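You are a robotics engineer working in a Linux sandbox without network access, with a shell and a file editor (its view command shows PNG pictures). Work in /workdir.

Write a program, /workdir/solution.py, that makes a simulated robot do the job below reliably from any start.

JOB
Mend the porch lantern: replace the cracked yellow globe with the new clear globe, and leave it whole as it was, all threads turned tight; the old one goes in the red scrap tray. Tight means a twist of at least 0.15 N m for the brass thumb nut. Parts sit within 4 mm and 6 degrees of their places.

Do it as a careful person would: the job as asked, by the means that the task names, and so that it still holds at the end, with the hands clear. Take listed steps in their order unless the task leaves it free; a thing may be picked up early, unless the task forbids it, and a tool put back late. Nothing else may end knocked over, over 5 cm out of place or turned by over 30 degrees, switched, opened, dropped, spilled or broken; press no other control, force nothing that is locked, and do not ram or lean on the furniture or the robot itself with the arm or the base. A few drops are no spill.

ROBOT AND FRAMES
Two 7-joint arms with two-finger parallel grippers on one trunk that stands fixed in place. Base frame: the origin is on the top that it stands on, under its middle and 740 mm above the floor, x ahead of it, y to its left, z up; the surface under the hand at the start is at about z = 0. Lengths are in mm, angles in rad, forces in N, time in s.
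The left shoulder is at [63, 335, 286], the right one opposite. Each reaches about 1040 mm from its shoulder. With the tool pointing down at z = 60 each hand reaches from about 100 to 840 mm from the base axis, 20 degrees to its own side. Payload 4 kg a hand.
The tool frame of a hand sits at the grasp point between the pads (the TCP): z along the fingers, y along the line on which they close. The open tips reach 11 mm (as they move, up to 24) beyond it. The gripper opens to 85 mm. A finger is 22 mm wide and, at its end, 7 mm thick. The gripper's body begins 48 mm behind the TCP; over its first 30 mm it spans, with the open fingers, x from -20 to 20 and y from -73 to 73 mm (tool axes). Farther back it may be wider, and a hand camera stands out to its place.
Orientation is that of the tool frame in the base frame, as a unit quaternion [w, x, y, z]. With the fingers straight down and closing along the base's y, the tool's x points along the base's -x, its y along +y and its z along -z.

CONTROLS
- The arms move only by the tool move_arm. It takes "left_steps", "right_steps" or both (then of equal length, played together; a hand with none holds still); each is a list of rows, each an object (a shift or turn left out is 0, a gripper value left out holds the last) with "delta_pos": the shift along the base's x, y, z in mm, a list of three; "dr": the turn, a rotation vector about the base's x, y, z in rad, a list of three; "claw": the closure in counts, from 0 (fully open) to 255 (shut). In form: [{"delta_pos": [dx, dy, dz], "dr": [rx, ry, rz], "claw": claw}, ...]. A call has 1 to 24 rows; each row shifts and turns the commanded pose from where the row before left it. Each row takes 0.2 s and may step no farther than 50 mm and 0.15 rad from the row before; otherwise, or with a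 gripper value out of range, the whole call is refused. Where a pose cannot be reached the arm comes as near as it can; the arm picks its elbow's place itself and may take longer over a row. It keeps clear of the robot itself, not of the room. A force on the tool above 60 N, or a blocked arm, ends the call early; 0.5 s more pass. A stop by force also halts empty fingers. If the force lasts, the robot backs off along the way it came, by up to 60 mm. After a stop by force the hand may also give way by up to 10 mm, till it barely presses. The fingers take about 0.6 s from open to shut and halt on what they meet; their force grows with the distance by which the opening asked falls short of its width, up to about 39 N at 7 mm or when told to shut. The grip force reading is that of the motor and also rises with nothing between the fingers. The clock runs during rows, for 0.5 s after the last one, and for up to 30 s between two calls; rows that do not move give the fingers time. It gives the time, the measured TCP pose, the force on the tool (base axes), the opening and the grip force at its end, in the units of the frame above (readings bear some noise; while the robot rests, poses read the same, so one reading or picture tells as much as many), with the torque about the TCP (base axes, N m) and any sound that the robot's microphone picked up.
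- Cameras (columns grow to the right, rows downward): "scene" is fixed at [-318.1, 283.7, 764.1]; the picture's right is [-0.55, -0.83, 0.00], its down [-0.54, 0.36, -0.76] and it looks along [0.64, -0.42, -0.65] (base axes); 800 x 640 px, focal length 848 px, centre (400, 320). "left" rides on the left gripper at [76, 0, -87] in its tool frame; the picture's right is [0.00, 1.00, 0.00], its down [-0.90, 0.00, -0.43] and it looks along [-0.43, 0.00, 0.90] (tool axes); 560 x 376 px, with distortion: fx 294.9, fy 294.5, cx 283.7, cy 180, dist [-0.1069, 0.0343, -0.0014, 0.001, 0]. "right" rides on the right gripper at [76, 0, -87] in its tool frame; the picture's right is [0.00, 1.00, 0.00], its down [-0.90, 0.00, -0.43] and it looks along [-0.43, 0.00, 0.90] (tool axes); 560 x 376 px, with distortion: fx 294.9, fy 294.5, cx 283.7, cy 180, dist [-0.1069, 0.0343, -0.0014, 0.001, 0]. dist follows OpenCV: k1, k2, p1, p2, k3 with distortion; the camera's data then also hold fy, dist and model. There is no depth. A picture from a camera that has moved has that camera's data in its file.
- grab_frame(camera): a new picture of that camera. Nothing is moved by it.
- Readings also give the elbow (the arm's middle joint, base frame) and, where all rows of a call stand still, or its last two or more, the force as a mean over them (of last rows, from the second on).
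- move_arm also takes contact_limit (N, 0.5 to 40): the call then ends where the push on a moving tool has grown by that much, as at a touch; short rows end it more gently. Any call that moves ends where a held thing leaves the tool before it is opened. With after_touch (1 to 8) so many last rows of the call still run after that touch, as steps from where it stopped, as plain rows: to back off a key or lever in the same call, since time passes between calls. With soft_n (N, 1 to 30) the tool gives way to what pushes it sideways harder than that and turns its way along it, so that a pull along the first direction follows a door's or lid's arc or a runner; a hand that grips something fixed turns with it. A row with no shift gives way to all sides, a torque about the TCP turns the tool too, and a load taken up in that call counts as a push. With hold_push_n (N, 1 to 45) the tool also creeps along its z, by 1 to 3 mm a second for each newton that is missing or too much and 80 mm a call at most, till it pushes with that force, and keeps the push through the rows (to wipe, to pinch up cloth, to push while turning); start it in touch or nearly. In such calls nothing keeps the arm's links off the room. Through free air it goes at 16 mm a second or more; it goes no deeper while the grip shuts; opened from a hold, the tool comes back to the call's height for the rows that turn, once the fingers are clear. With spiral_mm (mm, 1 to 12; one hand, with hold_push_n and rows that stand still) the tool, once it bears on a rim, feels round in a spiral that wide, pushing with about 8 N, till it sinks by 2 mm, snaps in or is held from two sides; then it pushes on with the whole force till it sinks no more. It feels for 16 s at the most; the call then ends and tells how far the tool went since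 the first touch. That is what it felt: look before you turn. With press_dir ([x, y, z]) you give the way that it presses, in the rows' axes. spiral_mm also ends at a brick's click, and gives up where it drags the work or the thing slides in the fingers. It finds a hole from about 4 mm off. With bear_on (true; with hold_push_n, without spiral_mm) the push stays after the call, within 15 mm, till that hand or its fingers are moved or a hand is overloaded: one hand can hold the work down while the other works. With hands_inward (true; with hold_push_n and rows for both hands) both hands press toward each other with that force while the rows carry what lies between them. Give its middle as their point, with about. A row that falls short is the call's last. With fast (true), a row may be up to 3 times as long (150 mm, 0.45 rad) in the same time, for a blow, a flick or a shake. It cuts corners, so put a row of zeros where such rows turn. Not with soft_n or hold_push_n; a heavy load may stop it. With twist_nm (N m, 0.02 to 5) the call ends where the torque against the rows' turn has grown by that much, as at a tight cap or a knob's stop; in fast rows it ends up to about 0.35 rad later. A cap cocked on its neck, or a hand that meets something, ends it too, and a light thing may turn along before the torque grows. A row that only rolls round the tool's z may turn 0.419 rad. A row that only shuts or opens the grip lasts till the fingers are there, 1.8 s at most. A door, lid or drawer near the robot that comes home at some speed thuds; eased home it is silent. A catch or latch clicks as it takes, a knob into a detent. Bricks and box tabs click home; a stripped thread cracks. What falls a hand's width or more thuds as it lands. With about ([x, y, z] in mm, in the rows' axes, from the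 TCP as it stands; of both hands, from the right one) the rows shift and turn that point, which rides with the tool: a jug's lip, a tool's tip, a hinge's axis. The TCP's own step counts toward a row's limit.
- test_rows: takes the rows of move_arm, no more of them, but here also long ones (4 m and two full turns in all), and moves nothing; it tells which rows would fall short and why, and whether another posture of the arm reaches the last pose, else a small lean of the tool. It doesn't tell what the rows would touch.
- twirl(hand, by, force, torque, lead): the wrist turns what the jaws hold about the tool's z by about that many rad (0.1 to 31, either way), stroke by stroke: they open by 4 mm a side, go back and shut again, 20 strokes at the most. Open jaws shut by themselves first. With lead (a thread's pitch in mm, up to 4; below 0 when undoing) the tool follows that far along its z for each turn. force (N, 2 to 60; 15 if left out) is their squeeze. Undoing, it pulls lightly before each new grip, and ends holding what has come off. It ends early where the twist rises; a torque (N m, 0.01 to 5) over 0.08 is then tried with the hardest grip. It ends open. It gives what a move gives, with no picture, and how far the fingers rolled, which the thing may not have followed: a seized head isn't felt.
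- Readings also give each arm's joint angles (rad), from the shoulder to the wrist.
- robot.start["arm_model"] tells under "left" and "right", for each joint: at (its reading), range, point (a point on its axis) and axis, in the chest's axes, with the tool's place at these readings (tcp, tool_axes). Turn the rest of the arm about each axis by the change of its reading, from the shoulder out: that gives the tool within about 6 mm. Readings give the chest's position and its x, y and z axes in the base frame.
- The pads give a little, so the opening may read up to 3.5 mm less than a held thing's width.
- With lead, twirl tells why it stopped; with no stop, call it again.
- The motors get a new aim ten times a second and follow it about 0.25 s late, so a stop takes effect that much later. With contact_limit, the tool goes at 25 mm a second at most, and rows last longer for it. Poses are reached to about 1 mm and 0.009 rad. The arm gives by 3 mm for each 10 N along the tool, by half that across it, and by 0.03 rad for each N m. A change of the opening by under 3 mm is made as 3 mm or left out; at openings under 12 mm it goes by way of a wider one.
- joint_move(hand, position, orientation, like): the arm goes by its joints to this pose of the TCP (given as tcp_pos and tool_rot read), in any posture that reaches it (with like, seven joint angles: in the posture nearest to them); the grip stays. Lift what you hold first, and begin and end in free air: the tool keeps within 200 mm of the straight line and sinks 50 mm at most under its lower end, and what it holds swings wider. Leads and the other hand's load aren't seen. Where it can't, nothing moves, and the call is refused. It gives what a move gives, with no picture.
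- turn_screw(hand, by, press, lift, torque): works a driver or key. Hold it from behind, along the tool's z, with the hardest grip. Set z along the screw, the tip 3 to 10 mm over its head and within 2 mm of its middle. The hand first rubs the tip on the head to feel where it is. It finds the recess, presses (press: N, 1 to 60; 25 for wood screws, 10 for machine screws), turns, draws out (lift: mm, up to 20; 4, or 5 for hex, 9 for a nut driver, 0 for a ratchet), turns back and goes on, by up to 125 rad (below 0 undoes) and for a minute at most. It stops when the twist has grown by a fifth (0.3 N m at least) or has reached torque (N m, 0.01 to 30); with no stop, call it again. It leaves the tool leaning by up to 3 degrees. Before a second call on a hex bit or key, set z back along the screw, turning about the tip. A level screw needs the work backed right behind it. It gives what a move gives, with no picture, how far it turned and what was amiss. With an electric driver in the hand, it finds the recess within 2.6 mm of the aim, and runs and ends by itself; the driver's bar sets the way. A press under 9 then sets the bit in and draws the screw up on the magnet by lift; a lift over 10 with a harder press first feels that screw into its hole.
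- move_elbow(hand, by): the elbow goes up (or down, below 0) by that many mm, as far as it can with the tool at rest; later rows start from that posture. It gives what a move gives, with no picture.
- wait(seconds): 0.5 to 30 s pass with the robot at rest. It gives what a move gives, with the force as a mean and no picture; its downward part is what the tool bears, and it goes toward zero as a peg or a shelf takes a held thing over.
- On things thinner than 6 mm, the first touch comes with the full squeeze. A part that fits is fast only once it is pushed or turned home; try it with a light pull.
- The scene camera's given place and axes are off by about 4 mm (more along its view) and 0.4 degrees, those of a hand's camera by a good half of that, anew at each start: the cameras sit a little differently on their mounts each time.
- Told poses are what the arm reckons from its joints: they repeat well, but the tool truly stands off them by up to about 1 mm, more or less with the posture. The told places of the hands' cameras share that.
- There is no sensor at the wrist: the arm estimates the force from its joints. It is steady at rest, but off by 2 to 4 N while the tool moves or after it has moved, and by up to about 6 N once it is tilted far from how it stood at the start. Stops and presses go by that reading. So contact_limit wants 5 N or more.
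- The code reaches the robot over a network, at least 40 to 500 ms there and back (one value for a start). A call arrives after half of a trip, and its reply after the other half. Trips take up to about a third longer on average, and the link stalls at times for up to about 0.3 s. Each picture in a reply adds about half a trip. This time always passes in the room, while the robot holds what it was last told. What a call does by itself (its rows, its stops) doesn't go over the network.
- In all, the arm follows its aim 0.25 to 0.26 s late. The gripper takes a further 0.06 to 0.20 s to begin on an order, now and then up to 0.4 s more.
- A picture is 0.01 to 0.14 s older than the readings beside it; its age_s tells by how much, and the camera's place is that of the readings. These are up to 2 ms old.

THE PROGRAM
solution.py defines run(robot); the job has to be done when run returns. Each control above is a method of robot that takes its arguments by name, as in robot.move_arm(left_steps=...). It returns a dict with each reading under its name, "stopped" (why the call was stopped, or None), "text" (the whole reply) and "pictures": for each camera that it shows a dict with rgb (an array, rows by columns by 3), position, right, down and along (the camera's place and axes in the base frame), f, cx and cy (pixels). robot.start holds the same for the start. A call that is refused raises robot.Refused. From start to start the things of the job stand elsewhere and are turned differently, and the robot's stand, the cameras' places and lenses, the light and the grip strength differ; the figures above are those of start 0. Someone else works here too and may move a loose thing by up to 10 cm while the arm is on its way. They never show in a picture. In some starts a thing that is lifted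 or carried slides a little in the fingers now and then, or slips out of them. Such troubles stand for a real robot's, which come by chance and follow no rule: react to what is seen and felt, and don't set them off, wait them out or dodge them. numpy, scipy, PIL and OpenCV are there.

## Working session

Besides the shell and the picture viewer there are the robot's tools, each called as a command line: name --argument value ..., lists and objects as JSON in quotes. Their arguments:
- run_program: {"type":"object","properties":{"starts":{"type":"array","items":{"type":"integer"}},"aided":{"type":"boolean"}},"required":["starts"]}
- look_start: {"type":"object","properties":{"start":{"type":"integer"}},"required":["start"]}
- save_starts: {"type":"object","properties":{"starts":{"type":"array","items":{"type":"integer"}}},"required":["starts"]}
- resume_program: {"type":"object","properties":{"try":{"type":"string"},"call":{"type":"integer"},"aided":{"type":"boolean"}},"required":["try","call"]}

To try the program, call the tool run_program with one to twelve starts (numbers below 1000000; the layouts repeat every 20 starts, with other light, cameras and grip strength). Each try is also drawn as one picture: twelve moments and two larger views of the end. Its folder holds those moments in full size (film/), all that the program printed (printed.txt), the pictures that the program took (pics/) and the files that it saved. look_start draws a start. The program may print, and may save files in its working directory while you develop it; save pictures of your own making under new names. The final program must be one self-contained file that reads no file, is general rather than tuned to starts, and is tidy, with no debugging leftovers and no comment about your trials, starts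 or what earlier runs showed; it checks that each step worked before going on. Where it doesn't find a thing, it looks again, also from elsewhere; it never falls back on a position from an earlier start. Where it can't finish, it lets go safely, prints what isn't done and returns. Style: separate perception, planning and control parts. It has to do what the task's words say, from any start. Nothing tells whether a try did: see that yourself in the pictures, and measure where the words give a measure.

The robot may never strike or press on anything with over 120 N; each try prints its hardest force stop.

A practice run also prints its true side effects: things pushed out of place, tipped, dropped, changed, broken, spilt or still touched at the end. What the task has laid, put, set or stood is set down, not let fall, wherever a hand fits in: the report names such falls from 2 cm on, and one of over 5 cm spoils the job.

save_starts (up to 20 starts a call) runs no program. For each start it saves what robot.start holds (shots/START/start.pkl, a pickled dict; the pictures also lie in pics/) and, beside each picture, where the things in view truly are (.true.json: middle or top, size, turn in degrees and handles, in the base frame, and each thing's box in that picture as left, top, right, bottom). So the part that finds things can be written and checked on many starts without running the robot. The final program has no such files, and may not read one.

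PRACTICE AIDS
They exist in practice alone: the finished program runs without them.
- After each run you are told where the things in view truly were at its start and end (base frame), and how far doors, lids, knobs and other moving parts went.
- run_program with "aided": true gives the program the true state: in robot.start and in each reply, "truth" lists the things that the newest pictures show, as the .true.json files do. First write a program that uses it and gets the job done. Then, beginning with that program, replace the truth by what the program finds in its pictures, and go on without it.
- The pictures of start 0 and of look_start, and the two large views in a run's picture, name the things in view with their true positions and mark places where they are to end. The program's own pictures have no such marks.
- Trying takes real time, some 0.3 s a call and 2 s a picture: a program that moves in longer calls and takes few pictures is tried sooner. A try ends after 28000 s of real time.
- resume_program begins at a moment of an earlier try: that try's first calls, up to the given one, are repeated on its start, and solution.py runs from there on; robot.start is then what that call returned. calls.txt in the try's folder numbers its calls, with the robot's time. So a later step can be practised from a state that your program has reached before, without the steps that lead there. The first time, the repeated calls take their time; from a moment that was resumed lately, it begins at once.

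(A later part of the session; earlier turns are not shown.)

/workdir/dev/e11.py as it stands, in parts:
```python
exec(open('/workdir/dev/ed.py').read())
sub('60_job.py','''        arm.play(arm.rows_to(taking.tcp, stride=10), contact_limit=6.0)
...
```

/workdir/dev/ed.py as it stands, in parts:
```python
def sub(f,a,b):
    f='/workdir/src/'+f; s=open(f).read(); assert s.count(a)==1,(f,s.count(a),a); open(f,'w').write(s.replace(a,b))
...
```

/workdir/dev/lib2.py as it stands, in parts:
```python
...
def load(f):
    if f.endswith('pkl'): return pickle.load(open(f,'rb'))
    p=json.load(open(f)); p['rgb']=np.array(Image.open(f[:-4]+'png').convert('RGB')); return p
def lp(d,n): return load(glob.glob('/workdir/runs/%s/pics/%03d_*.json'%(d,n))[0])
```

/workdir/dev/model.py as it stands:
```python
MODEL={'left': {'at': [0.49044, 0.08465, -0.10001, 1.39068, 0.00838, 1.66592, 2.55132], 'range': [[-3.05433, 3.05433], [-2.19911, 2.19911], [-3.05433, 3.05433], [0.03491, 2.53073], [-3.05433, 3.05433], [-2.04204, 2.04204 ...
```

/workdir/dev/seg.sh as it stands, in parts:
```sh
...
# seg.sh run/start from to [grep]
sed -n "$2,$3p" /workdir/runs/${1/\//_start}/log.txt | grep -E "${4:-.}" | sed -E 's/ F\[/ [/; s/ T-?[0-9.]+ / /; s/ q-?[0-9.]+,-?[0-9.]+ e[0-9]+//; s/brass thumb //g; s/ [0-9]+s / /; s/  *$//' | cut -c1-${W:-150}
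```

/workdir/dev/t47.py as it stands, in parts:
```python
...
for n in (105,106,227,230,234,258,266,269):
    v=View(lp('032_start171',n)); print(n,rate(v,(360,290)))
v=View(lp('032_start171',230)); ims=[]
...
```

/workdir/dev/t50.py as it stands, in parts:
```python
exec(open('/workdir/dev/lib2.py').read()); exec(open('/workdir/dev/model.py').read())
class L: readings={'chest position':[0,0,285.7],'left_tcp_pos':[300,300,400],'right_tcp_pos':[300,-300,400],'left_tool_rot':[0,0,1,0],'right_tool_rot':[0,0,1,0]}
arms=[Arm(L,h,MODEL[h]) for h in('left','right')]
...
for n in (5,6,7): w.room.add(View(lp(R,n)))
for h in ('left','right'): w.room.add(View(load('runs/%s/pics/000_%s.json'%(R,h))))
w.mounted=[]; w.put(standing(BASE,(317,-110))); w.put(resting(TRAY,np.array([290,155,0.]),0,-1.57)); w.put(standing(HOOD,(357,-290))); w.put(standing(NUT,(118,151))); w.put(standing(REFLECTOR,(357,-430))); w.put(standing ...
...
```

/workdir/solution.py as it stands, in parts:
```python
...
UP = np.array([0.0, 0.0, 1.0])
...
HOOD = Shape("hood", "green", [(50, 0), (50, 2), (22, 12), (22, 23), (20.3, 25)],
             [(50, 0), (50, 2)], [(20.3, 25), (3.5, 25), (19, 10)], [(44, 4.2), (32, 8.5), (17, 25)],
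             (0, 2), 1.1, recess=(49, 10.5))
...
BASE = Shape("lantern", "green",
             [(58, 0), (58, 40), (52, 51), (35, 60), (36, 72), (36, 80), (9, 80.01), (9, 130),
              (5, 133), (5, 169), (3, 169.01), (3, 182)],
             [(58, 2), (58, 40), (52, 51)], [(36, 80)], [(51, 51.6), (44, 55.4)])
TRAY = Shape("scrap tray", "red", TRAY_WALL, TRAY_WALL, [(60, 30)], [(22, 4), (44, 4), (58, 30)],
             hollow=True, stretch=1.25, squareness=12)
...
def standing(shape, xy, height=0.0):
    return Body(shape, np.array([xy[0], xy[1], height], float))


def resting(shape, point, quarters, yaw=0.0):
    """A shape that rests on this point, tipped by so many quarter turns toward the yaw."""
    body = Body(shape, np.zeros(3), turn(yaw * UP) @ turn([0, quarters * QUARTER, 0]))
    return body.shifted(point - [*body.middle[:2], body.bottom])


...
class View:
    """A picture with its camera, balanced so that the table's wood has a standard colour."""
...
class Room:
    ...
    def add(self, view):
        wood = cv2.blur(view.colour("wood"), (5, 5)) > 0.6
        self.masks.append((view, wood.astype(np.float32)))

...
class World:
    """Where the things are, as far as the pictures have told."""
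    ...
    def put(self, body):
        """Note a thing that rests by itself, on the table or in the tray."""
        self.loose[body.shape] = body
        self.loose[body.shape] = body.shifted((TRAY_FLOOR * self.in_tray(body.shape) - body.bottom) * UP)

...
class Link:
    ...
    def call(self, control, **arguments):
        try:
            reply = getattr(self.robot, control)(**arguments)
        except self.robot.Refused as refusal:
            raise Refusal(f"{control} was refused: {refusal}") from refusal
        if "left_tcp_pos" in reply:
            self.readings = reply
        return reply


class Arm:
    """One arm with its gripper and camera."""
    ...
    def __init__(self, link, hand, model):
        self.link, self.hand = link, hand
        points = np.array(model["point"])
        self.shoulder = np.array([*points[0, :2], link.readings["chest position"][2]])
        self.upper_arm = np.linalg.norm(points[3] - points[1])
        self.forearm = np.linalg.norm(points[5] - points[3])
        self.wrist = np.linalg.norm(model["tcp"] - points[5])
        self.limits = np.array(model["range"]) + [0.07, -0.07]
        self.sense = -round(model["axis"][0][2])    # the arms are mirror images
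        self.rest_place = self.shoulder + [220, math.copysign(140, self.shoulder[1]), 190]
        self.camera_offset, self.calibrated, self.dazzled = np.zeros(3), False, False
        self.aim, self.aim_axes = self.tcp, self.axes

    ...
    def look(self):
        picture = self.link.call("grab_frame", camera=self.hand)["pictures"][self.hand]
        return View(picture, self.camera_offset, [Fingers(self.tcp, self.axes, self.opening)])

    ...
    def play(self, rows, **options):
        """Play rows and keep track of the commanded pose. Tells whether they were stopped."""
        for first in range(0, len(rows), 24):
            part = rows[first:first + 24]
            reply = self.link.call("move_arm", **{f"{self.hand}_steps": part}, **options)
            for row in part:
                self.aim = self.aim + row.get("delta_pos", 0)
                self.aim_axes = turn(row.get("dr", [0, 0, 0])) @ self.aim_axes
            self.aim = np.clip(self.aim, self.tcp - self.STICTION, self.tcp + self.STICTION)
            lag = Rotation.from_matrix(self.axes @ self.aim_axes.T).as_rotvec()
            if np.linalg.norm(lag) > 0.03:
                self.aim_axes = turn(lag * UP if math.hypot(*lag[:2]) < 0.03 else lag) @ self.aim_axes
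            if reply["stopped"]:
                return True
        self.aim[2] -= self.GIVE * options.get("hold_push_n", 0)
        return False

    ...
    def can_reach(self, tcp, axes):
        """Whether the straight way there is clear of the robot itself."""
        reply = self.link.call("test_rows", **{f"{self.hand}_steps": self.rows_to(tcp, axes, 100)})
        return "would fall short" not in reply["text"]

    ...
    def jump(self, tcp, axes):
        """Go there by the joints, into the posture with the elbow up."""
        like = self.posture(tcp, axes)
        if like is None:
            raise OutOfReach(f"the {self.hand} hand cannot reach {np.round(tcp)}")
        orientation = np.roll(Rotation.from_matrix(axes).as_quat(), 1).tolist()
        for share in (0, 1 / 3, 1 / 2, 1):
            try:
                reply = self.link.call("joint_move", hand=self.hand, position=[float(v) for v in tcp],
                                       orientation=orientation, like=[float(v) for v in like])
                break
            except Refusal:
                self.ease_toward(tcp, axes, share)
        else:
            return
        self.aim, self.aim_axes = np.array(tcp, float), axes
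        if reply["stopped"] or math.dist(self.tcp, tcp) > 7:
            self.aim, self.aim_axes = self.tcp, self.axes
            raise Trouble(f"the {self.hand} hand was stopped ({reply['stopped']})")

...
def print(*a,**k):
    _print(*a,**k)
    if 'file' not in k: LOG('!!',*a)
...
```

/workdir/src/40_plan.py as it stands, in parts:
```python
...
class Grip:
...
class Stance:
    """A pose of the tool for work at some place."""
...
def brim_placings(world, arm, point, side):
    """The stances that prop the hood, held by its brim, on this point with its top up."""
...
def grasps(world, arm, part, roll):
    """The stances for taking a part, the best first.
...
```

run_program --starts '[164,5,1,6]' --aided true

```text
start 164: the program ran to its end; ended at 609 s after 303 calls; force stops 0; side effects: none; picture: runs/034_start164/film.png
truly, at the start (base frame, mm): lantern base middle [289.0, -114.0, 91.0], turned -124.0 degrees; clear globe middle [32.0, -92.0, 38.0], turned 1.0 degrees; lantern hood middle [291.0, -111.0, 161.0], turned -124.0 degrees; brass thumb nut middle [291.0, -111.0, 184.0], turned -124.0 degrees; cracked yellow globe middle [291.0, -111.0, 110.0], turned -124.0 degrees; scrap top [240.0, 105.0, 4.0], turned -90.0 degrees; lantern leaflet middle [563.0, -28.0, 133.0], turned -91.0 degrees
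truly, at the end (base frame, mm): lantern base middle [291.0, -114.0, 91.0], turned -123.0 degrees; clear globe middle [292.0, -111.0, 110.0], turned 76.0 degrees; lantern hood middle [292.0, -112.0, 160.0], turned -53.0 degrees; brass thumb nut middle [293.0, -111.0, 184.0], turned 151.0 degrees; cracked yellow globe middle [240.0, 106.0, 42.0], turned -172.0 degrees; scrap top [240.0, 105.0, 4.0], turned -90.0 degrees
Trying again: the fingers did not close on the reflector.
The lantern is mended.

start 5: the program ran to its end; ended at 239 s after 109 calls; force stops 0; side effects: none; picture: runs/034_start5/film.png
truly, at the start (base frame, mm): lantern base middle [318.0, -113.0, 91.0], turned -79.0 degrees; clear globe middle [147.0, -64.0, 38.0], turned 69.0 degrees; lantern hood middle [317.0, -110.0, 161.0], turned -79.0 degrees; brass thumb nut middle [317.0, -110.0, 184.0], turned -79.0 degrees; cracked yellow globe middle [317.0, -110.0, 110.0], turned -79.0 degrees; scrap top [290.0, 155.0, 4.0], turned -90.0 degrees; lantern leaflet middle [574.0, -19.0, 133.0], turned -95.0 degrees; red scrap tray middle [290.0, 155.0, 15.0], turned -90.0 degrees
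truly, at the end (base frame, mm): 
held by ends True left 74.8
laid at the foot
righted True

start 1: the program ran to its end; ended at 269 s after 110 calls; force stops 0; side effects: none; picture: runs/034_start1/film.png
truly, at the start (base frame, mm): lantern base middle [189.0, -52.0, 91.0], turned -74.0 degrees; clear globe middle [312.0, 24.0, 38.0], turned 178.0 degrees; lantern hood middle [188.0, -49.0, 161.0], turned -74.0 degrees; brass thumb nut middle [188.0, -49.0, 184.0], turned -74.0 degrees; scrap top [290.0, 155.0, 4.0], turned -90.0 degrees; lantern leaflet middle [564.0, 45.0, 133.0], turned -96.0 degrees; red scrap tray middle [290.0, 155.0, 15.0], turned -90.0 degrees
truly, at the end (base frame, mm): 
held by ends True left 74.9
laid at the foot
righted True

start 6: the program ran to its end; ended at 269 s after 108 calls; force stops 0; side effects: none; picture: runs/034_start6/film.png
truly, at the start (base frame, mm): lantern base middle [331.0, 40.0, 91.0], turned -114.0 degrees; clear globe middle [254.0, -126.0, 38.0], turned -82.0 degrees; lantern hood middle [332.0, 43.0, 161.0], turned -114.0 degrees; brass thumb nut middle [332.0, 43.0, 184.0], turned -114.0 degrees; cracked yellow globe middle [332.0, 43.0, 110.0], turned -114.0 degrees; scrap top [290.0, 255.0, 4.0], turned -90.0 degrees; lantern leaflet middle [575.0, 54.0, 133.0], turned -91.0 degrees; red scrap tray middle [290.0, 255.0, 15.0], turned -90.0 degrees
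truly, at the end (base frame, mm): lantern base middle [331.0, 40.0, 91.0], turned -114.0 degrees; clear globe middle [119.0, -150.0, 38.0], turned -28.0 degrees; lantern hood middle [332.0, 43.0, 161.0], turned -114.0 degrees; brass thumb nut middle [332.0, 43.0, 184.0], turned -114.0 degrees; cracked yellow globe middle [332.0, 43.0, 110.0], turned -114.0 degrees; scrap top [290.0, 255.0, 4.0], turned -90.0 degrees
held by ends True left 74.8
laid at the foot
righted True
```

```bash
cd /workdir; for s in 5 1 6; do echo == $s; grep -E "HOLD|STANCE|!!|RIGHT|test|refused|real" runs/034_start$s/log.txt | cut -c1-140 | tail -22; done; echo == 164; grep -E "HOLD|DONE|!!|CAL" runs/034_start164/log.txt | cut -c1-140; python3 - <<'E'
from PIL import Image
M=Image.new('RGB',(1040,800))
for i,s in enumerate((164,5,1,6)):
    M.paste(Image.open('/workdir/runs/034_start%d/film.png'%s).crop((60,600,580,1000)),(520*(i%2),400*(i//2)))
M.save('/workdir/viz/b.png')
E
```

```text
== 5
  STANCE [319.5,-108.4,250.0] h-0.59 l0.00 c0.0
  STANCE [149.1,-73.3,57.8] h-1.35 l-0.50 c0.2
  HOLD [19.6,-0.0,55.4] lean -0.50
  STANCE [295.6,496.7,37.5] h2.44 l1.07 c1.6
  STANCE [283.6,513.3,48.7] h4.01 l0.00 c24.7
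  HOLD [-1.3,37.5,21.1] lean 1.57
!! held by ends True left 74.8
  STANCE [61.3,-193.6,48.1] h1.37 l-0.25 c3.5
!! laid at the foot
  RIGHT clear globe Q 1
  STANCE [60.0,-198.5,50.9] h1.37 l-0.25 c31.8
  HOLD [1.1,37.5,23.7] lean 1.57
  STANCE [137.2,-150.9,51.7] h1.34 l0.00 c0.3
  RIGHT clear globe Q 1
  STANCE [149.2,-132.8,36.1] h6.06 l-0.25 c12.9
  HOLD [-40.5,0.0,18.6] lean 1.32
  STANCE [326.4,446.8,47.8] h2.68 l1.20 c8.0
  RIGHT clear globe Q 0
!! righted True
== 1
  STANCE [188.9,-50.6,250.0] h-0.80 l0.00 c0.0
  STANCE [312.0,13.9,57.8] h-1.63 l-0.50 c6.9
  HOLD [19.6,0.0,55.2] lean -0.50
  STANCE [301.7,-189.8,37.3] h-1.65 l1.07 c10.1
  STANCE [302.1,-228.8,48.7] h6.22 l0.00 c22.8
  HOLD [-2.0,37.5,20.6] lean 1.57
!! held by ends True left 74.9
  STANCE [61.4,-193.1,47.5] h1.37 l-0.25 c6.2
!! laid at the foot
  RIGHT clear globe Q 1
  STANCE [56.2,-222.5,52.1] h1.37 l-0.50 c42.6
  HOLD [3.9,37.5,25.4] lean 1.57
  STANCE [288.4,-213.1,53.4] h1.58 l0.00 c0.1
  RIGHT clear globe Q 1
  STANCE [300.5,-230.2,36.8] h0.01 l-0.50 c2.1
  HOLD [-38.6,0.0,30.1] lean 1.08
  STANCE [300.7,-201.8,48.2] h-1.65 l1.08 c8.4
  RIGHT clear globe Q 0
!! righted True
== 6
  STANCE [331.5,41.5,250.0] h-0.37 l0.00 c0.0
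  STANCE [258.6,-136.6,57.8] h-1.17 l-0.50 c0.1
  HOLD [19.4,-0.0,55.6] lean -0.50
  STANCE [139.6,-156.2,37.5] h-3.45 l1.07 c4.0
  STANCE [120.2,-148.6,48.7] h1.26 l0.00 c24.9
  HOLD [-1.7,37.5,20.8] lean 1.57
!! held by ends True left 74.8
  STANCE [62.3,-188.8,45.4] h1.37 l-0.50 c3.8
!! laid at the foot
  RIGHT clear globe Q 1
  STANCE [60.5,-196.9,50.9] h1.37 l-0.25 c34.7
  HOLD [0.7,37.5,23.4] lean 1.57
  STANCE [172.1,-58.1,51.3] h1.46 l0.00 c0.1
  RIGHT clear globe Q 1
  STANCE [183.4,-65.5,36.8] h6.17 l-0.50 c1.7
  HOLD [-38.2,-0.0,31.8] lean 1.07
  STANCE [129.2,-152.9,48.8] h-3.45 l1.07 c3.7
  RIGHT clear globe Q 0
!! righted True
== 164
  CAL [291.7,-111.4,0.0] [3.2,-1.4,0.4]
  HOLD [0.4,-0.0,26.8] lean -0.01
== DONE brass thumb nut None real 774
  HOLD [-0.1,0.0,34.5] lean -0.01
== DONE hood None real 873
  HOLD [0.1,-0.0,33.3] lean 0.00
== DONE reflector None real 968
  HOLD [0.2,0.0,70.0] lean 0.00
== DONE cracked globe scrap tray real 1074
  HOLD [0.1,0.0,70.0] lean 0.00
== DONE clear globe lantern real 1161
!! Trying again: the fingers did not close on the reflector.
  HOLD [3.1,-0.0,35.7] lean -0.25
== DONE reflector lantern real 1364
  HOLD [0.2,-0.0,35.1] lean 0.00
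== DONE hood lantern real 1463
  HOLD [-0.6,0.0,28.4] lean 0.00
== DONE brass thumb nut lantern real 2503
!! The lantern is mended.
```

View /workdir/viz/b.png

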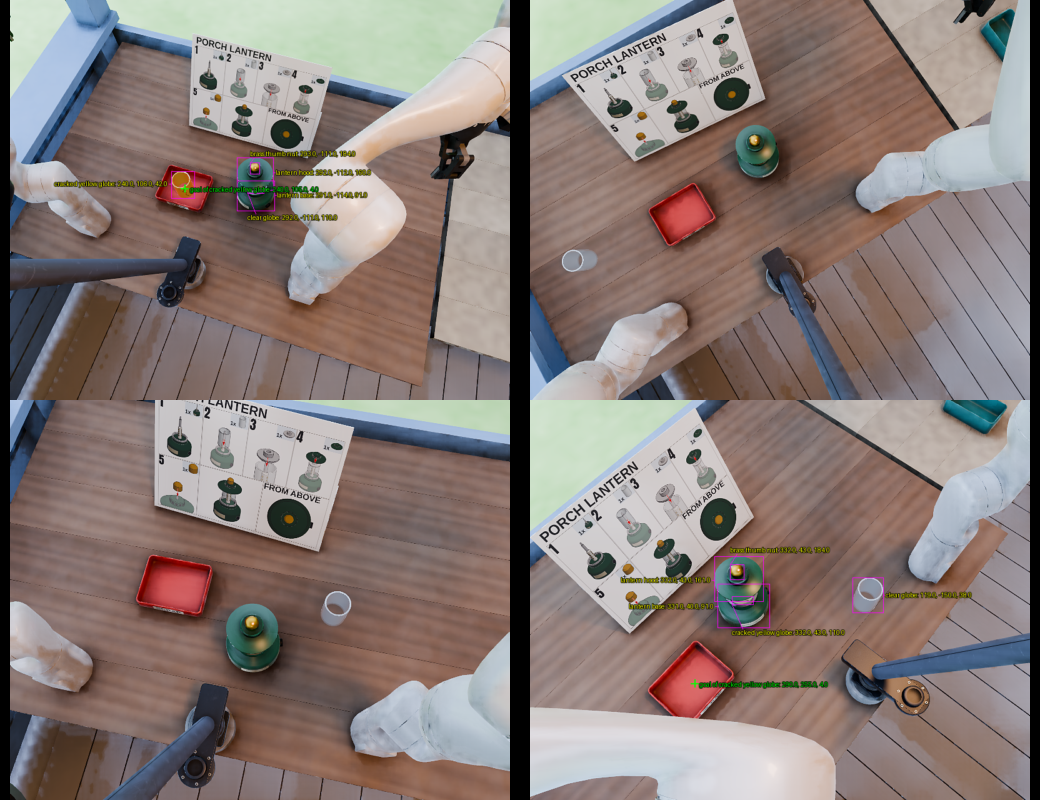

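```bash
cd /workdir; n=$(grep -n "did not close on the reflector" runs/034_start164/log.txt | cut -d: -f1); sed -n "$((n-16)),$((n+22))p" runs/034_start164/log.txt | sed -E 's/ q-?[0-9.]+,-?[0-9.]+ e[0-9]+//' | cut -c1-170; cat src/*.py > solution.py; python3 dev/chk.py | grep -v "unused local"; awk 'length>105' solution.py; diff -r src_v8 src | grep -c '^[<>]'; diff -r src_v8/40_plan.py src/40_plan.py
```

```text
#162 Pl new[291,-111,110]/75/0
  see lantern [292.4,-111.5,0.0] 0.77 
  see clear globe [292.5,-111.4,72.0] 0.78 
== DONE clear globe lantern real 1161
#164 319s lm [291.2,-111.3,354.4] h0.16 F[-2,1,1] T0.21 o76.0/0  
#165 326s lj [393.7,188.5,354.6] h-1.40 F[-0,0,3] T0.13 o76.0/0  
#166 Pl 
  see reflector [393.5,189.3,0.0] 0.89 
#167 333s lj [393.5,189.0,354.5] h0.35 F[0,0,2] T0.33 o76.0/0  
  STANCE [393.5,189.3,33.0] h0.35 l0.00 c1.4
#169 335s lm [393.2,189.1,98.0] h0.35 F[-0,-1,2] T0.18 o46.0/0  
#170 Pl 
  see reflector [393.1,188.3,0.0] 0.88 
#171 336s lm [392.5,188.9,51.5] h0.35 F[0,1,1] T0.28 o46.0/0  
#172 338s lm [393.2,188.5,33.0] h0.35 F[-1,0,3] T0.17 o46.0/0 co=6.0 
#173 339s lm [393.2,188.5,33.0] h0.35 F[-1,0,3] T0.15 o0.0/24  
!! Trying again: the fingers did not close on the reflector.
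#174 340s lm [393.2,188.5,32.9] h0.35 F[-2,0,3] T0.16 o46.4/0  
#175 342s lm [392.9,188.2,73.2] h0.35 F[0,1,2] T0.00 o46.4/0  
#177 344s lm [392.6,188.3,355.8] h0.35 F[-2,0,1] T0.10 o46.4/0  
#178 351s lj [393.4,188.4,354.9] h-1.40 F[-1,-0,3] T0.23 o46.4/0  
#179 Pl refl[404,119,10]/-43/0
  see reflector [444.7,161.0,0.0] 0.00 
  search reflector [('[406.0,121.0]', 0, 0.88), ('[490.0,158.0]', 0, 0.33), ('[497.0,126.0]', 0, 0.24)]
#180 357s lj [406.1,120.5,354.9] h2.99 F[0,2,2] T0.29 o46.4/0  
#181 Pl 
  see reflector [405.9,118.3,0.0] 0.91 
#182 359s lj [400.0,119.7,355.1] h2.98 t14 F[1,1,0] T0.01 o46.4/0  
  STANCE [400.2,119.2,35.0] h-3.30 l-0.25 c18.8
#184 362s lm [399.6,119.9,99.8] h2.98 t14 F[1,0,3] T0.23 o46.4/0  
#185 Pl 
  see reflector [405.4,119.6,0.0] 0.92 
#186 363s lm [399.4,120.4,51.3] h2.98 t14 F[-1,2,2] T0.17 o46.4/0  
#187 364s lm [399.0,120.7,35.2] h2.98 t14 F[-0,1,2] T0.37 o46.4/0 co=6.0 
#188 365s lm [399.7,121.3,35.3] h2.98 t14 F[2,0,3] T0.22 o26.0/30  
  HOLD [3.1,-0.0,35.7] lean -0.25
#189 367s lm [399.6,120.6,63.4] h2.98 t14 F[0,-1,1] T0.25 o26.0/30  
#191 369s lm [399.3,120.9,355.8] h2.98 t14 F[1,1,2] T0.03 o26.0/30  
#192 372s lj [286.1,-111.9,354.8] h-3.09 t15 F[0,1,2] T0.14 o25.6/29  
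1823 lines
175
27a28,30
> END_GRIP = Grip(34, 75, 70.5)   # on the two rims of a lying globe whose sides are not free
> BRIM_OPENING, BRIM_DEPTH = 22.0, 15.0   # for the brim of a hood that lies upside down
> BRIM_SLOPE = 0.35
43a47,48
>     opening: float = BRIM_OPENING
>     sway: float = 0.0       # swings the fingers to the right of the heading, one under the other
47c52
<         return pointing(self.heading, self.lean)
---
>         return pointing(self.heading, self.lean) @ turn([-self.sway, 0, 0])
48a54,61
>     @property
>     def slant(self):
>         return math.hypot(self.lean, self.sway)
> 
>     @property
>     def ahead(self):
>         """The level way in which the fingers point when they slant."""
>         return unit(self.axes[:, 2] * [1, 1, 0])
50c63,64
< def hand_points(opening, lean):
---
> 
> def hand_points(opening, slant):
65c79
<     outward = unit(skin * [1, 1, 0]) * (1 + abs(math.sin(lean)) * np.abs(skin[:, 2:]) / 130)
---
>     outward = unit(skin * [1, 1, 0]) * (1 + math.sin(slant) * np.abs(skin[:, 2:]) / 130)
69c83
< def crowding(world, stance, opening, target):
---
> def crowding(world, stance, target):
71c85
<     points = stance.tcp + hand_points(opening, stance.lean) @ stance.axes.T
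---
>     points = stance.tcp + hand_points(stance.opening, stance.slant) @ stance.axes.T
86c100
< def ranked(world, arm, stances, opening, target, roll):
---
> def ranked(world, arm, stances, target, roll):
90c104
<         stance.cost += crowding(world, stance, opening, target)
---
>         stance.cost += crowding(world, stance, target)
104c118,120
< def grip_for(body):
---
> def grip_for(body, heading):
>     if body.quarters == 1 and body.shape.hollow and abs(math.sin(heading - body.yaw)) > 0.7:
>         return END_GRIP
110c126
<     grip = grip_for(body)
---
>     grip = grip_for(body, heading)
112c128
<         return Stance(body.foot + grip.height * body.axis, heading, lean, cost)
---
>         return Stance(body.foot + grip.height * body.axis, heading, lean, cost, grip.opening)
116c132,154
<     return Stance(tcp, heading, lean, cost + (25 if body.quarters else 60) * abs(lean - grip.lean))
---
>     cost += (25 if body.quarters else 60) * abs(lean - grip.lean)
>     return Stance(tcp, heading, lean, cost, grip.opening)
> 
> 
> def brim_grasp(hood, heading, sway):
>     """The stance with one finger under the brim of the upturned hood and one over it."""
>     stance = Stance(hood.foot - UP, heading, sway=sway)
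>     _, y, z = stance.axes.T
>     stance.tcp += (BRIM_DEPTH - tip_reach(0)) * z + math.copysign(3, sway) * y
>     stance.tcp -= HOOD.radius * stance.ahead
>     return stance
> 
> 
> def brim_placings(world, arm, point, side):
>     """The stances that prop the hood, held by its brim, on this point with its top up."""
>     stances = []
>     for heading, sway in itertools.product(headings_at(arm, point), (1.2, 1.0)):
>         stance = Stance(point, heading, cost=40 * (1.2 - sway), sway=math.copysign(sway, side))
>         tilt = QUARTER - sway + BRIM_SLOPE
>         brim = HOOD.radius * ((1 - 2 * math.cos(tilt)) * stance.ahead + 2 * math.sin(tilt) * UP)
>         stance.tcp = point + brim + (BRIM_DEPTH - tip_reach(0)) * stance.axes[:, 2]
>         stances.append(stance)
>     return ranked(world, arm, stances, HOOD, arm.roll)
122c160
<     One that is not upright is taken along its axis; the nut also across, to move it elsewhere.
---
>     One that is not upright is taken along its axis; if need be across, to move it elsewhere.
125c163,167
<     choices = [(heading, 0) for heading in headings_at(arm, body.middle)]
---
>     headings = headings_at(arm, body.middle)
>     if part is HOOD and body.quarters:
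>         stances = [brim_grasp(body, heading, sway) for heading in headings for sway in (-0.78, 0.78)]
>         return ranked(world, arm, stances, part, roll)
>     choices = [(heading, 0) for heading in headings]
127c169
<         choices = [(body.yaw, 0), (body.yaw + math.pi, 0)]
---
>         choices = [(body.yaw + k * QUARTER, 22 * (k % 2)) for k in range(4)]
134c176
<     return ranked(world, arm, stances, grip_for(body).opening, part, roll)
---
>     return ranked(world, arm, stances, part, roll)
140c182
<     stances = [Stance(hold.tool_pose(point, heading, lean)[0], heading, lean)
---
>     stances = [Stance(hold.tool_pose(point, heading, lean)[0], heading, lean, opening=hold.grip.opening)
142c184
<     return ranked(world, arm, stances, hold.grip.opening, target, arm.roll)
---
>     return ranked(world, arm, stances, target, arm.roll)
```

```bash
cd /workdir; cat > dev/e12.py <<'E'
exec(open('/workdir/dev/ed.py').read())
P='40_plan.py'
sub(P,'    opening: float = BRIM_OPENING\n','    opening: float = 85.0\n')
sub(P,'Stance(hood.foot - UP, heading, sway=sway)','Stance(hood.foot - UP, heading, opening=BRIM_OPENING, sway=sway)')
sub(P,'Stance(point, heading, cost=40 * (1.2 - sway), sway=math.copysign(sway, side))','Stance(point, heading, 0.0, 40 * (1.2 - sway), BRIM_OPENING, math.copysign(sway, side))')
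sub(P,'''END_GRIP = Grip(34, 75, 70.5)   # on the two rims of a lying globe whose sides are not free
BRIM_OPENING, BRIM_DEPTH = 22.0, 15.0   # for the brim of a hood that lies upside down
BRIM_SLOPE = 0.35
''','''# A lying globe whose sides are not free is taken by its two rims.
END_GRIP = Grip(34, 75, 70.5)
# A hood that lies upside down is pinched by its sloping brim.
BRIM_OPENING, BRIM_DEPTH, BRIM_SLOPE = 22.0, 15.0, 0.35
''')
E
python3 dev/e12.py; cat src/*.py > solution.py; python3 dev/chk.py | grep -v "unused local"; awk 'length>105' solution.py; rm -rf src_v9; cp -r src src_v9; cat > dev/t51.py <<'E'
exec(open('/workdir/dev/lib2.py').read()); exec(open('/workdir/dev/model.py').read())
class L: readings={'chest position':[0,0,285.7],'left_tcp_pos':[300,300,400],'right_tcp_pos':[300,-300,400],'left_tool_rot':[0,0,1,0],'right_tool_rot':[0,0,1,0]}
arms=[Arm(L,h,MODEL[h]) for h in('left','right')]
w=World(np.array([(0,0),*(a.shoulder[:2] for a in arms)])); R='032_start171'
for n in (5,6,7): w.room.add(View(lp(R,n)))
for h in ('left','right'): w.room.add(View(load('runs/%s/pics/000_%s.json'%(R,h))))
w.put(standing(BASE,(227,-70))); w.put(resting(TRAY,np.array([240,155,0.]),0,-1.57))
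for xy in ((352,290),(350,-250),(150,-210),(400,30),(300,-450),(120,60)):
    w.put(resting(HOOD,np.array([*xy,0.]),2)); out=[]
    for a in arms:
        g=grasps(w,a,HOOD,0); p=brim_placings(w,a,np.array([*xy,0.]),-g[0].sway) if g else []
        out.append((a.hand,len(g),g and round(float(g[0].cost)),len(p),p and (round(float(p[0].cost)),p[0].sway)))
    print(xy,out)
E
python3 dev/t51.py; grep -n -i -E "truth|open\(|pickle|imwrite|debug|start [0-9]|trial" solution.py; md5sum solution.py
```

```text
1824 lines
(352, 290) [('left', 23, 1, 15, (19, -1.2)), ('right', 23, 2, 7, (19, -1.0))]
(350, -250) [('left', 23, 1, 11, (18, -1.2)), ('right', 23, 2, 13, (19, -1.0))]
(150, -210) [('left', 23, 1, 8, (29, -1.0)), ('right', 23, 2, 19, (2, -1.2))]
(400, 30) [('left', 23, 1, 13, (3, -1.2)), ('right', 23, 2, 8, (12, -1.0))]
(300, -450) [('left', 23, 1, 9, (11, -1.0)), ('right', 23, 2, 11, (16, -1.2))]
(120, 60) [('left', 23, 1, 7, (15, -1.2)), ('right', 23, 2, 5, (32, -1.0))]
322adf7df6e760a8a894a89becfb3251  solution.py
```

run_program --starts '[172,173,174,175,176,177,178,179,180,181,182,183]' --aided false

```text
start 172: the program ran to its end; ended at 694 s after 364 calls; force stops 0; side effects: none; picture: runs/035_start172/film.png
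truly, at the start (base frame, mm): lantern base middle [328.0, -169.0, 91.0], turned -85.0 degrees; clear globe middle [158.0, -1.0, 38.0], turned 47.0 degrees; lantern hood middle [328.0, -166.0, 161.0], turned -85.0 degrees; brass thumb nut middle [328.0, -166.0, 184.0], turned -85.0 degrees; cracked yellow globe middle [328.0, -166.0, 110.0], turned -85.0 degrees; scrap top [290.0, 105.0, 4.0], turned -90.0 degrees; lantern leaflet middle [595.0, -64.0, 133.0], turned -97.0 degrees
truly, at the end (base frame, mm): lantern base middle [329.0, -170.0, 91.0], turned -85.0 degrees; clear globe middle [328.0, -167.0, 110.0], turned -9.0 degrees; lantern reflector middle [328.0, -167.0, 151.0], turned -102.0 degrees; lantern hood middle [328.0, -167.0, 160.0], turned -142.0 degrees; brass thumb nut middle [329.0, -167.0, 184.0], turned -164.0 degrees; cracked yellow globe middle [290.0, 105.0, 42.0], turned 31.0 degrees; scrap top [290.0, 105.0, 4.0], turned -90.0 degrees
Trying again: the brass thumb nut has left the fingers.
Trying again: the right hand was stopped (stopped in row 1 (right hand): the held thing left the tool; the commanded pose is now the measured one).
Trying again: the right hand was stopped (stopped in row 3 (right hand): the held thing left the tool; the commanded pose is now the measured one).
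Trying again: the right hand was stopped (stopped in row 10 (right hand): the held thing left the tool; the commanded pose is now the measured one).
Trying again: the right hand was stopped (stopped in row 3 (right hand): the held thing left the tool; the commanded pose is now the measured one).
The lantern is mended.

start 173: the program ran to its end; ended at 650 s after 311 calls; force stops 0; side effects: none; picture: runs/035_start173/film.png
truly, at the start (base frame, mm): lantern base middle [184.0, -35.0, 91.0], turned -48.0 degrees; clear globe middle [348.0, -81.0, 38.0], turned -133.0 degrees; lantern hood middle [182.0, -33.0, 161.0], turned -48.0 degrees; brass thumb nut middle [182.0, -33.0, 184.0], turned -48.0 degrees; cracked yellow globe middle [182.0, -33.0, 110.0], turned -48.0 degrees; scrap top [290.0, 205.0, 4.0], turned -90.0 degrees; lantern leaflet middle [547.0, -78.0, 133.0], turned -88.0 degrees; red scrap tray middle [290.0, 205.0, 15.0], turned -90.0 degrees
truly, at the end (base frame, mm): lantern base middle [184.0, -35.0, 91.0], turned -47.0 degrees; clear globe middle [181.0, -33.0, 110.0], turned -16.0 degrees; lantern hood middle [183.0, -32.0, 160.0], turned -50.0 degrees; brass thumb nut middle [182.0, -33.0, 184.0], turned -111.0 degrees; cracked yellow globe middle [289.0, 207.0, 42.0], turned 81.0 degrees; scrap top [290.0, 205.0, 4.0], turned -90.0 degrees
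Trying again: the fingers did not close on the hood.
The lantern is mended.

start 174: the program ran to its end; ended at 592 s after 283 calls; force stops 0; side effects: none; picture: runs/035_start174/film.png
truly, at the start (base frame, mm): lantern base middle [143.0, -5.0, 91.0], turned -87.0 degrees; clear globe middle [319.0, -53.0, 38.0], turned 82.0 degrees; lantern hood middle [142.0, -2.0, 161.0], turned -87.0 degrees; brass thumb nut middle [142.0, -2.0, 184.0], turned -87.0 degrees; scrap top [190.0, 205.0, 4.0], turned -90.0 degrees; lantern leaflet middle [484.0, 94.0, 133.0], turned -86.0 degrees; red scrap tray middle [190.0, 205.0, 15.0], turned -90.0 degrees
truly, at the end (base frame, mm): lantern base middle [141.0, -2.0, 91.0], turned -86.0 degrees; clear globe middle [140.0, 2.0, 110.0], turned 156.0 degrees; lantern hood middle [140.0, 1.0, 160.0], turned -116.0 degrees; brass thumb nut middle [141.0, 1.0, 184.0], turned -170.0 degrees; cracked yellow globe middle [189.0, 206.0, 42.0], turned -71.0 degrees; scrap top [190.0, 205.0, 4.0], turned -90.0 degrees
The lantern is mended.

start 175: the program ran to its end; ended at 640 s after 299 calls; force stops 0; side effects: none; picture: runs/035_start175/film.png
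truly, at the start (base frame, mm): lantern base middle [219.0, -9.0, 91.0], turned -81.0 degrees; clear globe middle [211.0, -146.0, 38.0], turned -86.0 degrees; lantern hood middle [219.0, -6.0, 161.0], turned -81.0 degrees; brass thumb nut middle [219.0, -6.0, 184.0], turned -81.0 degrees; cracked yellow globe middle [219.0, -6.0, 110.0], turned -81.0 degrees; scrap top [290.0, 155.0, 4.0], turned -90.0 degrees; red scrap tray middle [290.0, 155.0, 15.0], turned -90.0 degrees; lantern leaflet middle [588.0, -70.0, 133.0], turned -72.0 degrees
truly, at the end (base frame, mm): lantern base middle [219.0, -12.0, 91.0], turned -79.0 degrees; clear globe middle [218.0, -9.0, 110.0], turned -91.0 degrees; lantern hood middle [218.0, -8.0, 160.0], turned -82.0 degrees; brass thumb nut middle [218.0, -9.0, 184.0], turned -116.0 degrees; cracked yellow globe middle [290.0, 154.0, 42.0], turned 15.0 degrees; scrap top [290.0, 155.0, 4.0], turned -90.0 degrees
The lantern is mended.

start 176: the program ran to its end; ended at 740 s after 309 calls; force stops 0; side effects: none; picture: runs/035_start176/film.png
truly, at the start (base frame, mm): lantern base middle [188.0, -128.0, 91.0], turned -87.0 degrees; clear globe middle [182.0, -267.0, 38.0], turned -169.0 degrees; lantern hood middle [188.0, -125.0, 161.0], turned -87.0 degrees; brass thumb nut middle [188.0, -125.0, 184.0], turned -87.0 degrees; cracked yellow globe middle [188.0, -125.0, 110.0], turned -87.0 degrees; scrap top [190.0, 55.0, 4.0], turned -90.0 degrees; lantern leaflet middle [441.0, -17.0, 133.0], turned -76.0 degrees
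truly, at the end (base frame, mm): lantern base middle [190.0, -130.0, 91.0], turned -90.0 degrees; clear globe middle [190.0, -128.0, 110.0], turned 177.0 degrees; lantern hood middle [190.0, -128.0, 160.0], turned -13.0 degrees; brass thumb nut middle [190.0, -127.0, 184.0], turned -161.0 degrees; cracked yellow globe middle [190.0, 53.0, 42.0], turned 111.0 degrees
Trying again: the fingers did not close on the hood.
The lantern is mended.

start 177: the program ran to its end; ended at 639 s after 307 calls; force stops 0; side effects: none; picture: runs/035_start177/film.png
truly, at the start (base frame, mm): lantern base middle [234.0, 26.0, 91.0], turned -101.0 degrees; clear globe middle [88.0, -192.0, 38.0], turned -59.0 degrees; lantern hood middle [235.0, 29.0, 161.0], turned -101.0 degrees; brass thumb nut middle [235.0, 29.0, 184.0], turned -101.0 degrees; scrap top [240.0, 205.0, 4.0], turned -90.0 degrees; lantern leaflet middle [422.0, 177.0, 133.0], turned -89.0 degrees; red scrap tray middle [240.0, 205.0, 15.0], turned -90.0 degrees
truly, at the end (base frame, mm): lantern base middle [235.0, 25.0, 91.0], turned -100.0 degrees; clear globe middle [237.0, 28.0, 110.0], turned -161.0 degrees; lantern hood middle [236.0, 27.0, 160.0], turned 148.0 degrees; brass thumb nut middle [235.0, 28.0, 184.0], turned -169.0 degrees; cracked yellow globe middle [239.0, 206.0, 42.0], turned 78.0 degrees; scrap top [240.0, 205.0, 4.0], turned -90.0 degrees
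The lantern is mended.

start 178: the program ran to its end; ended at 636 s after 298 calls; force stops 0; side effects: none; picture: runs/035_start178/film.png
truly, at the start (base frame, mm): lantern base middle [277.0, -30.0, 91.0], turned -117.0 degrees; clear globe middle [320.0, -162.0, 38.0], turned 88.0 degrees; lantern hood middle [278.0, -28.0, 161.0], turned -117.0 degrees; brass thumb nut middle [278.0, -28.0, 184.0], turned -117.0 degrees; cracked yellow globe middle [278.0, -28.0, 110.0], turned -117.0 degrees; scrap top [240.0, 205.0, 4.0], turned -90.0 degrees; lantern leaflet middle [534.0, 82.0, 133.0], turned -77.0 degrees; red scrap tray middle [240.0, 205.0, 15.0], turned -90.0 degrees
truly, at the end (base frame, mm): lantern base middle [278.0, -33.0, 91.0], turned -117.0 degrees; clear globe middle [279.0, -30.0, 110.0], turned 109.0 degrees; lantern hood middle [279.0, -30.0, 160.0], turned 179.0 degrees; brass thumb nut middle [279.0, -30.0, 184.0], turned 133.0 degrees; cracked yellow globe middle [240.0, 206.0, 42.0], turned -99.0 degrees; scrap top [240.0, 205.0, 4.0], turned -90.0 degrees
The lantern is mended.

start 179: the program ran to its end; ended at 1079 s after 455 calls; force stops 2, the hardest at 68 N; side effects: none; picture: runs/035_start179/film.png
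truly, at the start (base frame, mm): lantern base middle [154.0, -14.0, 91.0], turned -100.0 degrees; clear globe middle [323.0, -86.0, 38.0], turned 60.0 degrees; lantern hood middle [155.0, -11.0, 161.0], turned -100.0 degrees; brass thumb nut middle [155.0, -11.0, 184.0], turned -100.0 degrees; cracked yellow globe middle [155.0, -11.0, 110.0], turned -100.0 degrees; scrap top [290.0, 155.0, 4.0], turned -90.0 degrees; lantern leaflet middle [500.0, -129.0, 133.0], turned -88.0 degrees; red scrap tray middle [290.0, 155.0, 15.0], turned -90.0 degrees
truly, at the end (base frame, mm): lantern base middle [341.0, 352.0, 91.0], turned -10.0 degrees; clear globe middle [339.0, 352.0, 110.0], turned -160.0 degrees; lantern hood middle [337.0, 351.0, 160.0], turned -34.0 degrees; brass thumb nut middle [338.0, 352.0, 184.0], turned -69.0 degrees; cracked yellow globe middle [293.0, 155.0, 42.0], turned -54.0 degrees; scrap top [290.0, 155.0, 4.0], turned -90.0 degrees
Trying again: the left hand was stopped (stopped in row 3 (left hand): the held thing left the tool; the commanded pose is now the measured one).
Trying again: the fingers did not close on the reflector.
Trying again: the brass thumb nut does not go over the rod.
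Trying again: the brass thumb nut does not go over the rod.
Also, the left hand was stopped (stopped in row 6 (left hand): the force on the tool passed its limit at 60 N (the readings are from after the stop); the commanded pose is now the measured one).
Trying again: the lantern is not where it was.
Also, the left hand was stopped (stopped in row 5 (left hand): the force on the tool passed its limit at 68 N (the readings are from after the stop); the commanded pose is now the measured one).
Trying again: the left hand was stopped (stopped in row 4 (left hand): the held thing left the tool; the commanded pose is now the measured one).
Trying again: the brass thumb nut is nowhere to be seen.
The lantern is mended.

start 180: the program ran to its end; ended at 614 s after 290 calls; force stops 0; side effects: none; picture: runs/035_start180/film.png
truly, at the start (base frame, mm): lantern base middle [292.0, -40.0, 91.0], turned -109.0 degrees; clear globe middle [248.0, -177.0, 38.0], turned 119.0 degrees; lantern hood middle [293.0, -37.0, 161.0], turned -109.0 degrees; brass thumb nut middle [293.0, -38.0, 184.0], turned -109.0 degrees; cracked yellow globe middle [293.0, -38.0, 110.0], turned -109.0 degrees; scrap top [290.0, 155.0, 4.0], turned -90.0 degrees; lantern leaflet middle [545.0, -124.0, 133.0], turned -73.0 degrees; red scrap tray middle [290.0, 155.0, 15.0], turned -90.0 degrees
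truly, at the end (base frame, mm): lantern base middle [292.0, -42.0, 91.0], turned -109.0 degrees; clear globe middle [293.0, -41.0, 110.0], turned 133.0 degrees; lantern hood middle [293.0, -39.0, 160.0], turned -169.0 degrees; brass thumb nut middle [293.0, -40.0, 184.0], turned -171.0 degrees; cracked yellow globe middle [290.0, 154.0, 42.0], turned -103.0 degrees; scrap top [290.0, 155.0, 4.0], turned -90.0 degrees
Trying again: the fingers did not close on the hood.
The lantern is mended.

start 181: the program ran to its end; ended at 671 s after 342 calls; force stops 0; side effects: none; picture: runs/035_start181/film.png
truly, at the start (base frame, mm): lantern base middle [189.0, -52.0, 91.0], turned -74.0 degrees; clear globe middle [312.0, 24.0, 38.0], turned 178.0 degrees; lantern hood middle [188.0, -49.0, 161.0], turned -74.0 degrees; brass thumb nut middle [188.0, -49.0, 184.0], turned -74.0 degrees; cracked yellow globe middle [188.0, -49.0, 110.0], turned -74.0 degrees; scrap top [290.0, 155.0, 4.0], turned -90.0 degrees; lantern leaflet middle [564.0, 45.0, 133.0], turned -96.0 degrees; red scrap tray middle [290.0, 155.0, 15.0], turned -90.0 degrees
truly, at the end (base frame, mm): lantern base middle [188.0, -53.0, 91.0], turned -72.0 degrees; clear globe middle [187.0, -52.0, 110.0], turned 172.0 degrees; lantern hood middle [187.0, -51.0, 160.0], turned 22.0 degrees; brass thumb nut middle [187.0, -51.0, 184.0], turned -129.0 degrees; cracked yellow globe middle [290.0, 155.0, 42.0], turned 108.0 degrees; scrap top [290.0, 155.0, 4.0], turned -90.0 degrees
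Trying again: the fingers did not close on the reflector.
Trying again: the nut has slid in the fingers.
The lantern is mended.

start 182: the program ran to its end; ended at 725 s after 328 calls; force stops 0; side effects: none; picture: runs/035_start182/film.png
truly, at the start (base frame, mm): lantern base middle [259.0, -42.0, 91.0], turned -117.0 degrees; clear globe middle [193.0, -197.0, 38.0], turned 62.0 degrees; lantern hood middle [260.0, -39.0, 161.0], turned -117.0 degrees; brass thumb nut middle [260.0, -39.0, 184.0], turned -117.0 degrees; scrap top [290.0, 155.0, 4.0], turned -90.0 degrees; lantern leaflet middle [592.0, 4.0, 133.0], turned -88.0 degrees; red scrap tray middle [290.0, 155.0, 15.0], turned -90.0 degrees
truly, at the end (base frame, mm): lantern base middle [260.0, -43.0, 91.0], turned -115.0 degrees; clear globe middle [262.0, -40.0, 110.0], turned 78.0 degrees; lantern hood middle [262.0, -40.0, 160.0], turned -111.0 degrees; brass thumb nut middle [262.0, -40.0, 184.0], turned -159.0 degrees; cracked yellow globe middle [290.0, 155.0, 42.0], turned -6.0 degrees; scrap top [290.0, 155.0, 4.0], turned -90.0 degrees
Trying again: the left hand was stopped (stopped in row 5 (left hand): the held thing left the tool; the commanded pose is now the measured one).
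The lantern is mended.

start 183: the program ran to its end; ended at 662 s after 320 calls; force stops 0; side effects: none; picture: runs/035_start183/film.png
truly, at the start (base frame, mm): lantern base middle [261.0, -42.0, 91.0], turned 94.0 degrees; clear globe middle [128.0, 125.0, 38.0], turned 21.0 degrees; lantern hood middle [261.0, -45.0, 161.0], turned 94.0 degrees; brass thumb nut middle [261.0, -45.0, 184.0], turned 94.0 degrees; cracked yellow globe middle [261.0, -45.0, 110.0], turned 94.0 degrees; scrap top [68.0, -140.0, 4.0], turned 97.0 degrees
truly, at the end (base frame, mm): lantern base middle [258.0, -40.0, 91.0], turned 94.0 degrees; clear globe middle [258.0, -42.0, 110.0], turned -8.0 degrees; lantern hood middle [258.0, -43.0, 160.0], turned 33.0 degrees; brass thumb nut middle [258.0, -43.0, 184.0], turned -13.0 degrees; cracked yellow globe middle [67.0, -137.0, 42.0], turned 81.0 degrees; scrap top [68.0, -140.0, 4.0], turned 97.0 degrees
Trying again: the left hand was stopped (stopped in row 5 (left hand): the held thing left the tool; the commanded pose is now the measured one).
The lantern is mended.
```

```bash
cd /workdir; md5sum solution.py; cat runs/035_start179/printed.txt | cut -c1-200; cut -c1-60 runs/035_start179/calls.txt | sed -n 225,360p | sed 's/move_arm/m/; s/grab_frame/P/; s/joint_move/J/; s/test_rows/t/; s/ s / /' | tr '\n' ';'; echo; ls runs/035_start179/pics | grep png | sed 's/.png//' | tr '\n' ' '; python3 - <<'E'
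from PIL import Image
M=Image.new('RGB',(1560,1200))
for i,s in enumerate(range(172,184)):
    M.paste(Image.open('/workdir/runs/035_start%d/film.png'%s).crop((125,600,515,1000)),(390*(i%4),400*(i//4)))
M.save('/workdir/viz/b.png')
E
```

```text
322adf7df6e760a8a894a89becfb3251  solution.py
Trying again: the left hand was stopped (stopped in row 3 (left hand): the held thing left the tool; the commanded pose is now the measured one).
Trying again: the fingers did not close on the reflector.
Trying again: the brass thumb nut does not go over the rod.
Trying again: the brass thumb nut does not go over the rod.
Also, the left hand was stopped (stopped in row 6 (left hand): the force on the tool passed its limit at 60 N (the readings are from after the stop); the commanded pose is now the measured one).
Trying again: the lantern is not where it was.
Also, the left hand was stopped (stopped in row 5 (left hand): the force on the tool passed its limit at 68 N (the readings are from after the stop); the commanded pose is now the measured one).
Trying again: the left hand was stopped (stopped in row 4 (left hand): the held thing left the tool; the commanded pose is now the measured one).
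Trying again: the brass thumb nut is nowhere to be seen.
The lantern is mended.
225 399.2 m;226 400.9 m;227 402.1 m;228 402.2 t;229 404.3 m;230 408.8 J;231 408.8 t;232 410.0 m;233 410.1 P;234 411.3 m;235 413.0 m;236 414.7 m;237 415.7 m;238 416.9 m;239 417.8 m;240 417.9 P;241 419.0 t;242 420.2 m;243 426.7 J;244 426.8 P;245 427.4 t;246 429.1 m;247 429.2 P;248 430.5 m;249 432.1 m;250 433.8 m;251 435.1 m;252 435.2 t;253 437.2 m;254 440.0 J;255 440.1 t;256 441.3 m;257 441.4 P;258 442.5 m;259 443.4 m;260 444.5 m;261 445.7 m;262 446.5 m;263 446.6 P;264 447.6 m;265 448.5 m;266 449.7 m;267 466.9 m;268 467.8 m;269 469.0 t;270 470.2 m;271 472.8 J;272 472.9 t;273 473.0 P;274 475.2 m;275 477.1 m;276 478.3 m;277 479.5 m;278 480.5 m;279 480.6 P;280 482.6 t;281 485.4 m;282 485.4 P;283 487.1 t;284 489.6 m;285 489.7 P;286 492.4 m;287 494.0 m;288 495.2 m;289 497.1 m;290 497.2 t;291 499.2 m;292 501.8 J;293 501.9 t;294 503.1 m;295 503.2 P;296 504.3 m;297 505.2 m;298 506.4 m;299 523.6 m;300 540.4 m;301 541.5 m;302 542.3 m;303 542.4 P;304 543.6 m;305 544.5 m;306 545.7 m;307 562.9 m;308 579.7 m;309 580.7 m;310 581.6 t;311 583.0 m;312 586.4 J;313 586.4 t;314 586.5 P;315 588.5 m;316 588.5 t;317 589.9 m;318 593.2 J;319 593.3 t;320 594.5 m;321 594.6 P;322 596.0 t;323 597.3 m;324 601.6 J;325 601.7 t;326 601.8 P;327 603.5 m;328 603.6 t;329 605.2 m;330 606.4 m;331 613.1 J;332 613.2 P;333 613.4 P;334 613.6 P;335 647.1 J;336 647.2 P;337 652.6 J;338 652.7 P;339 661.8 J;340 666.8 J;341 666.9 P;342 672.4 J;343 672.5 P;344 678.8 J;345 678.9 P;346 685.2 J;347 685.3 P;348 685.5 P;349 685.7 P;350 720.5 J;351 720.6 P;352 726.1 J;353 726.2 P;354 726.4 P;355 726.5 P;356 757.4 J;357 757.5 P;358 763.0 J;359 763.1 P;360 771.9 J;
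000_left 000_right 000_scene 005_scene 006_left 007_right 010_left 013_left 014_left 017_left 020_left 023_left 030_left 036_left 042_left 048_left 054_left 060_left 066_left 072_left 079_left 085_left 090_left 093_left 103_left 110_left 115_left 119_left 129_left 133_left 137_left 147_left 155_left 159_left 162_left 171_left 175_left 176_left 183_left 187_left 192_left 202_left 210_left 214_left 217_left 226_left 228_left 231_left 242_left 249_left 254_left 257_left 267_left 275_left 279_left 282_left 293_left 299_left 310_left 316_left 319_left 322_left 333_left 342_left 354_left 362_left 367_left 373_scene 374_left 375_right 378_right 380_right 383_left 385_left 387_left 390_scene 391_left 392_right 394_left 397_scene 398_left 399_right 401_right 403_right 407_left 409_left 411_left 413_scene 414_left 415_right 417_right 419_right 423_left 425_left 428_right 430_right 434_left 436_left 440_left 444_left 447_left 453_left 457_left 461_left 465_left 470_left 474_left 478_left 482_left 487_left 491_left 495_left 502_left 
```

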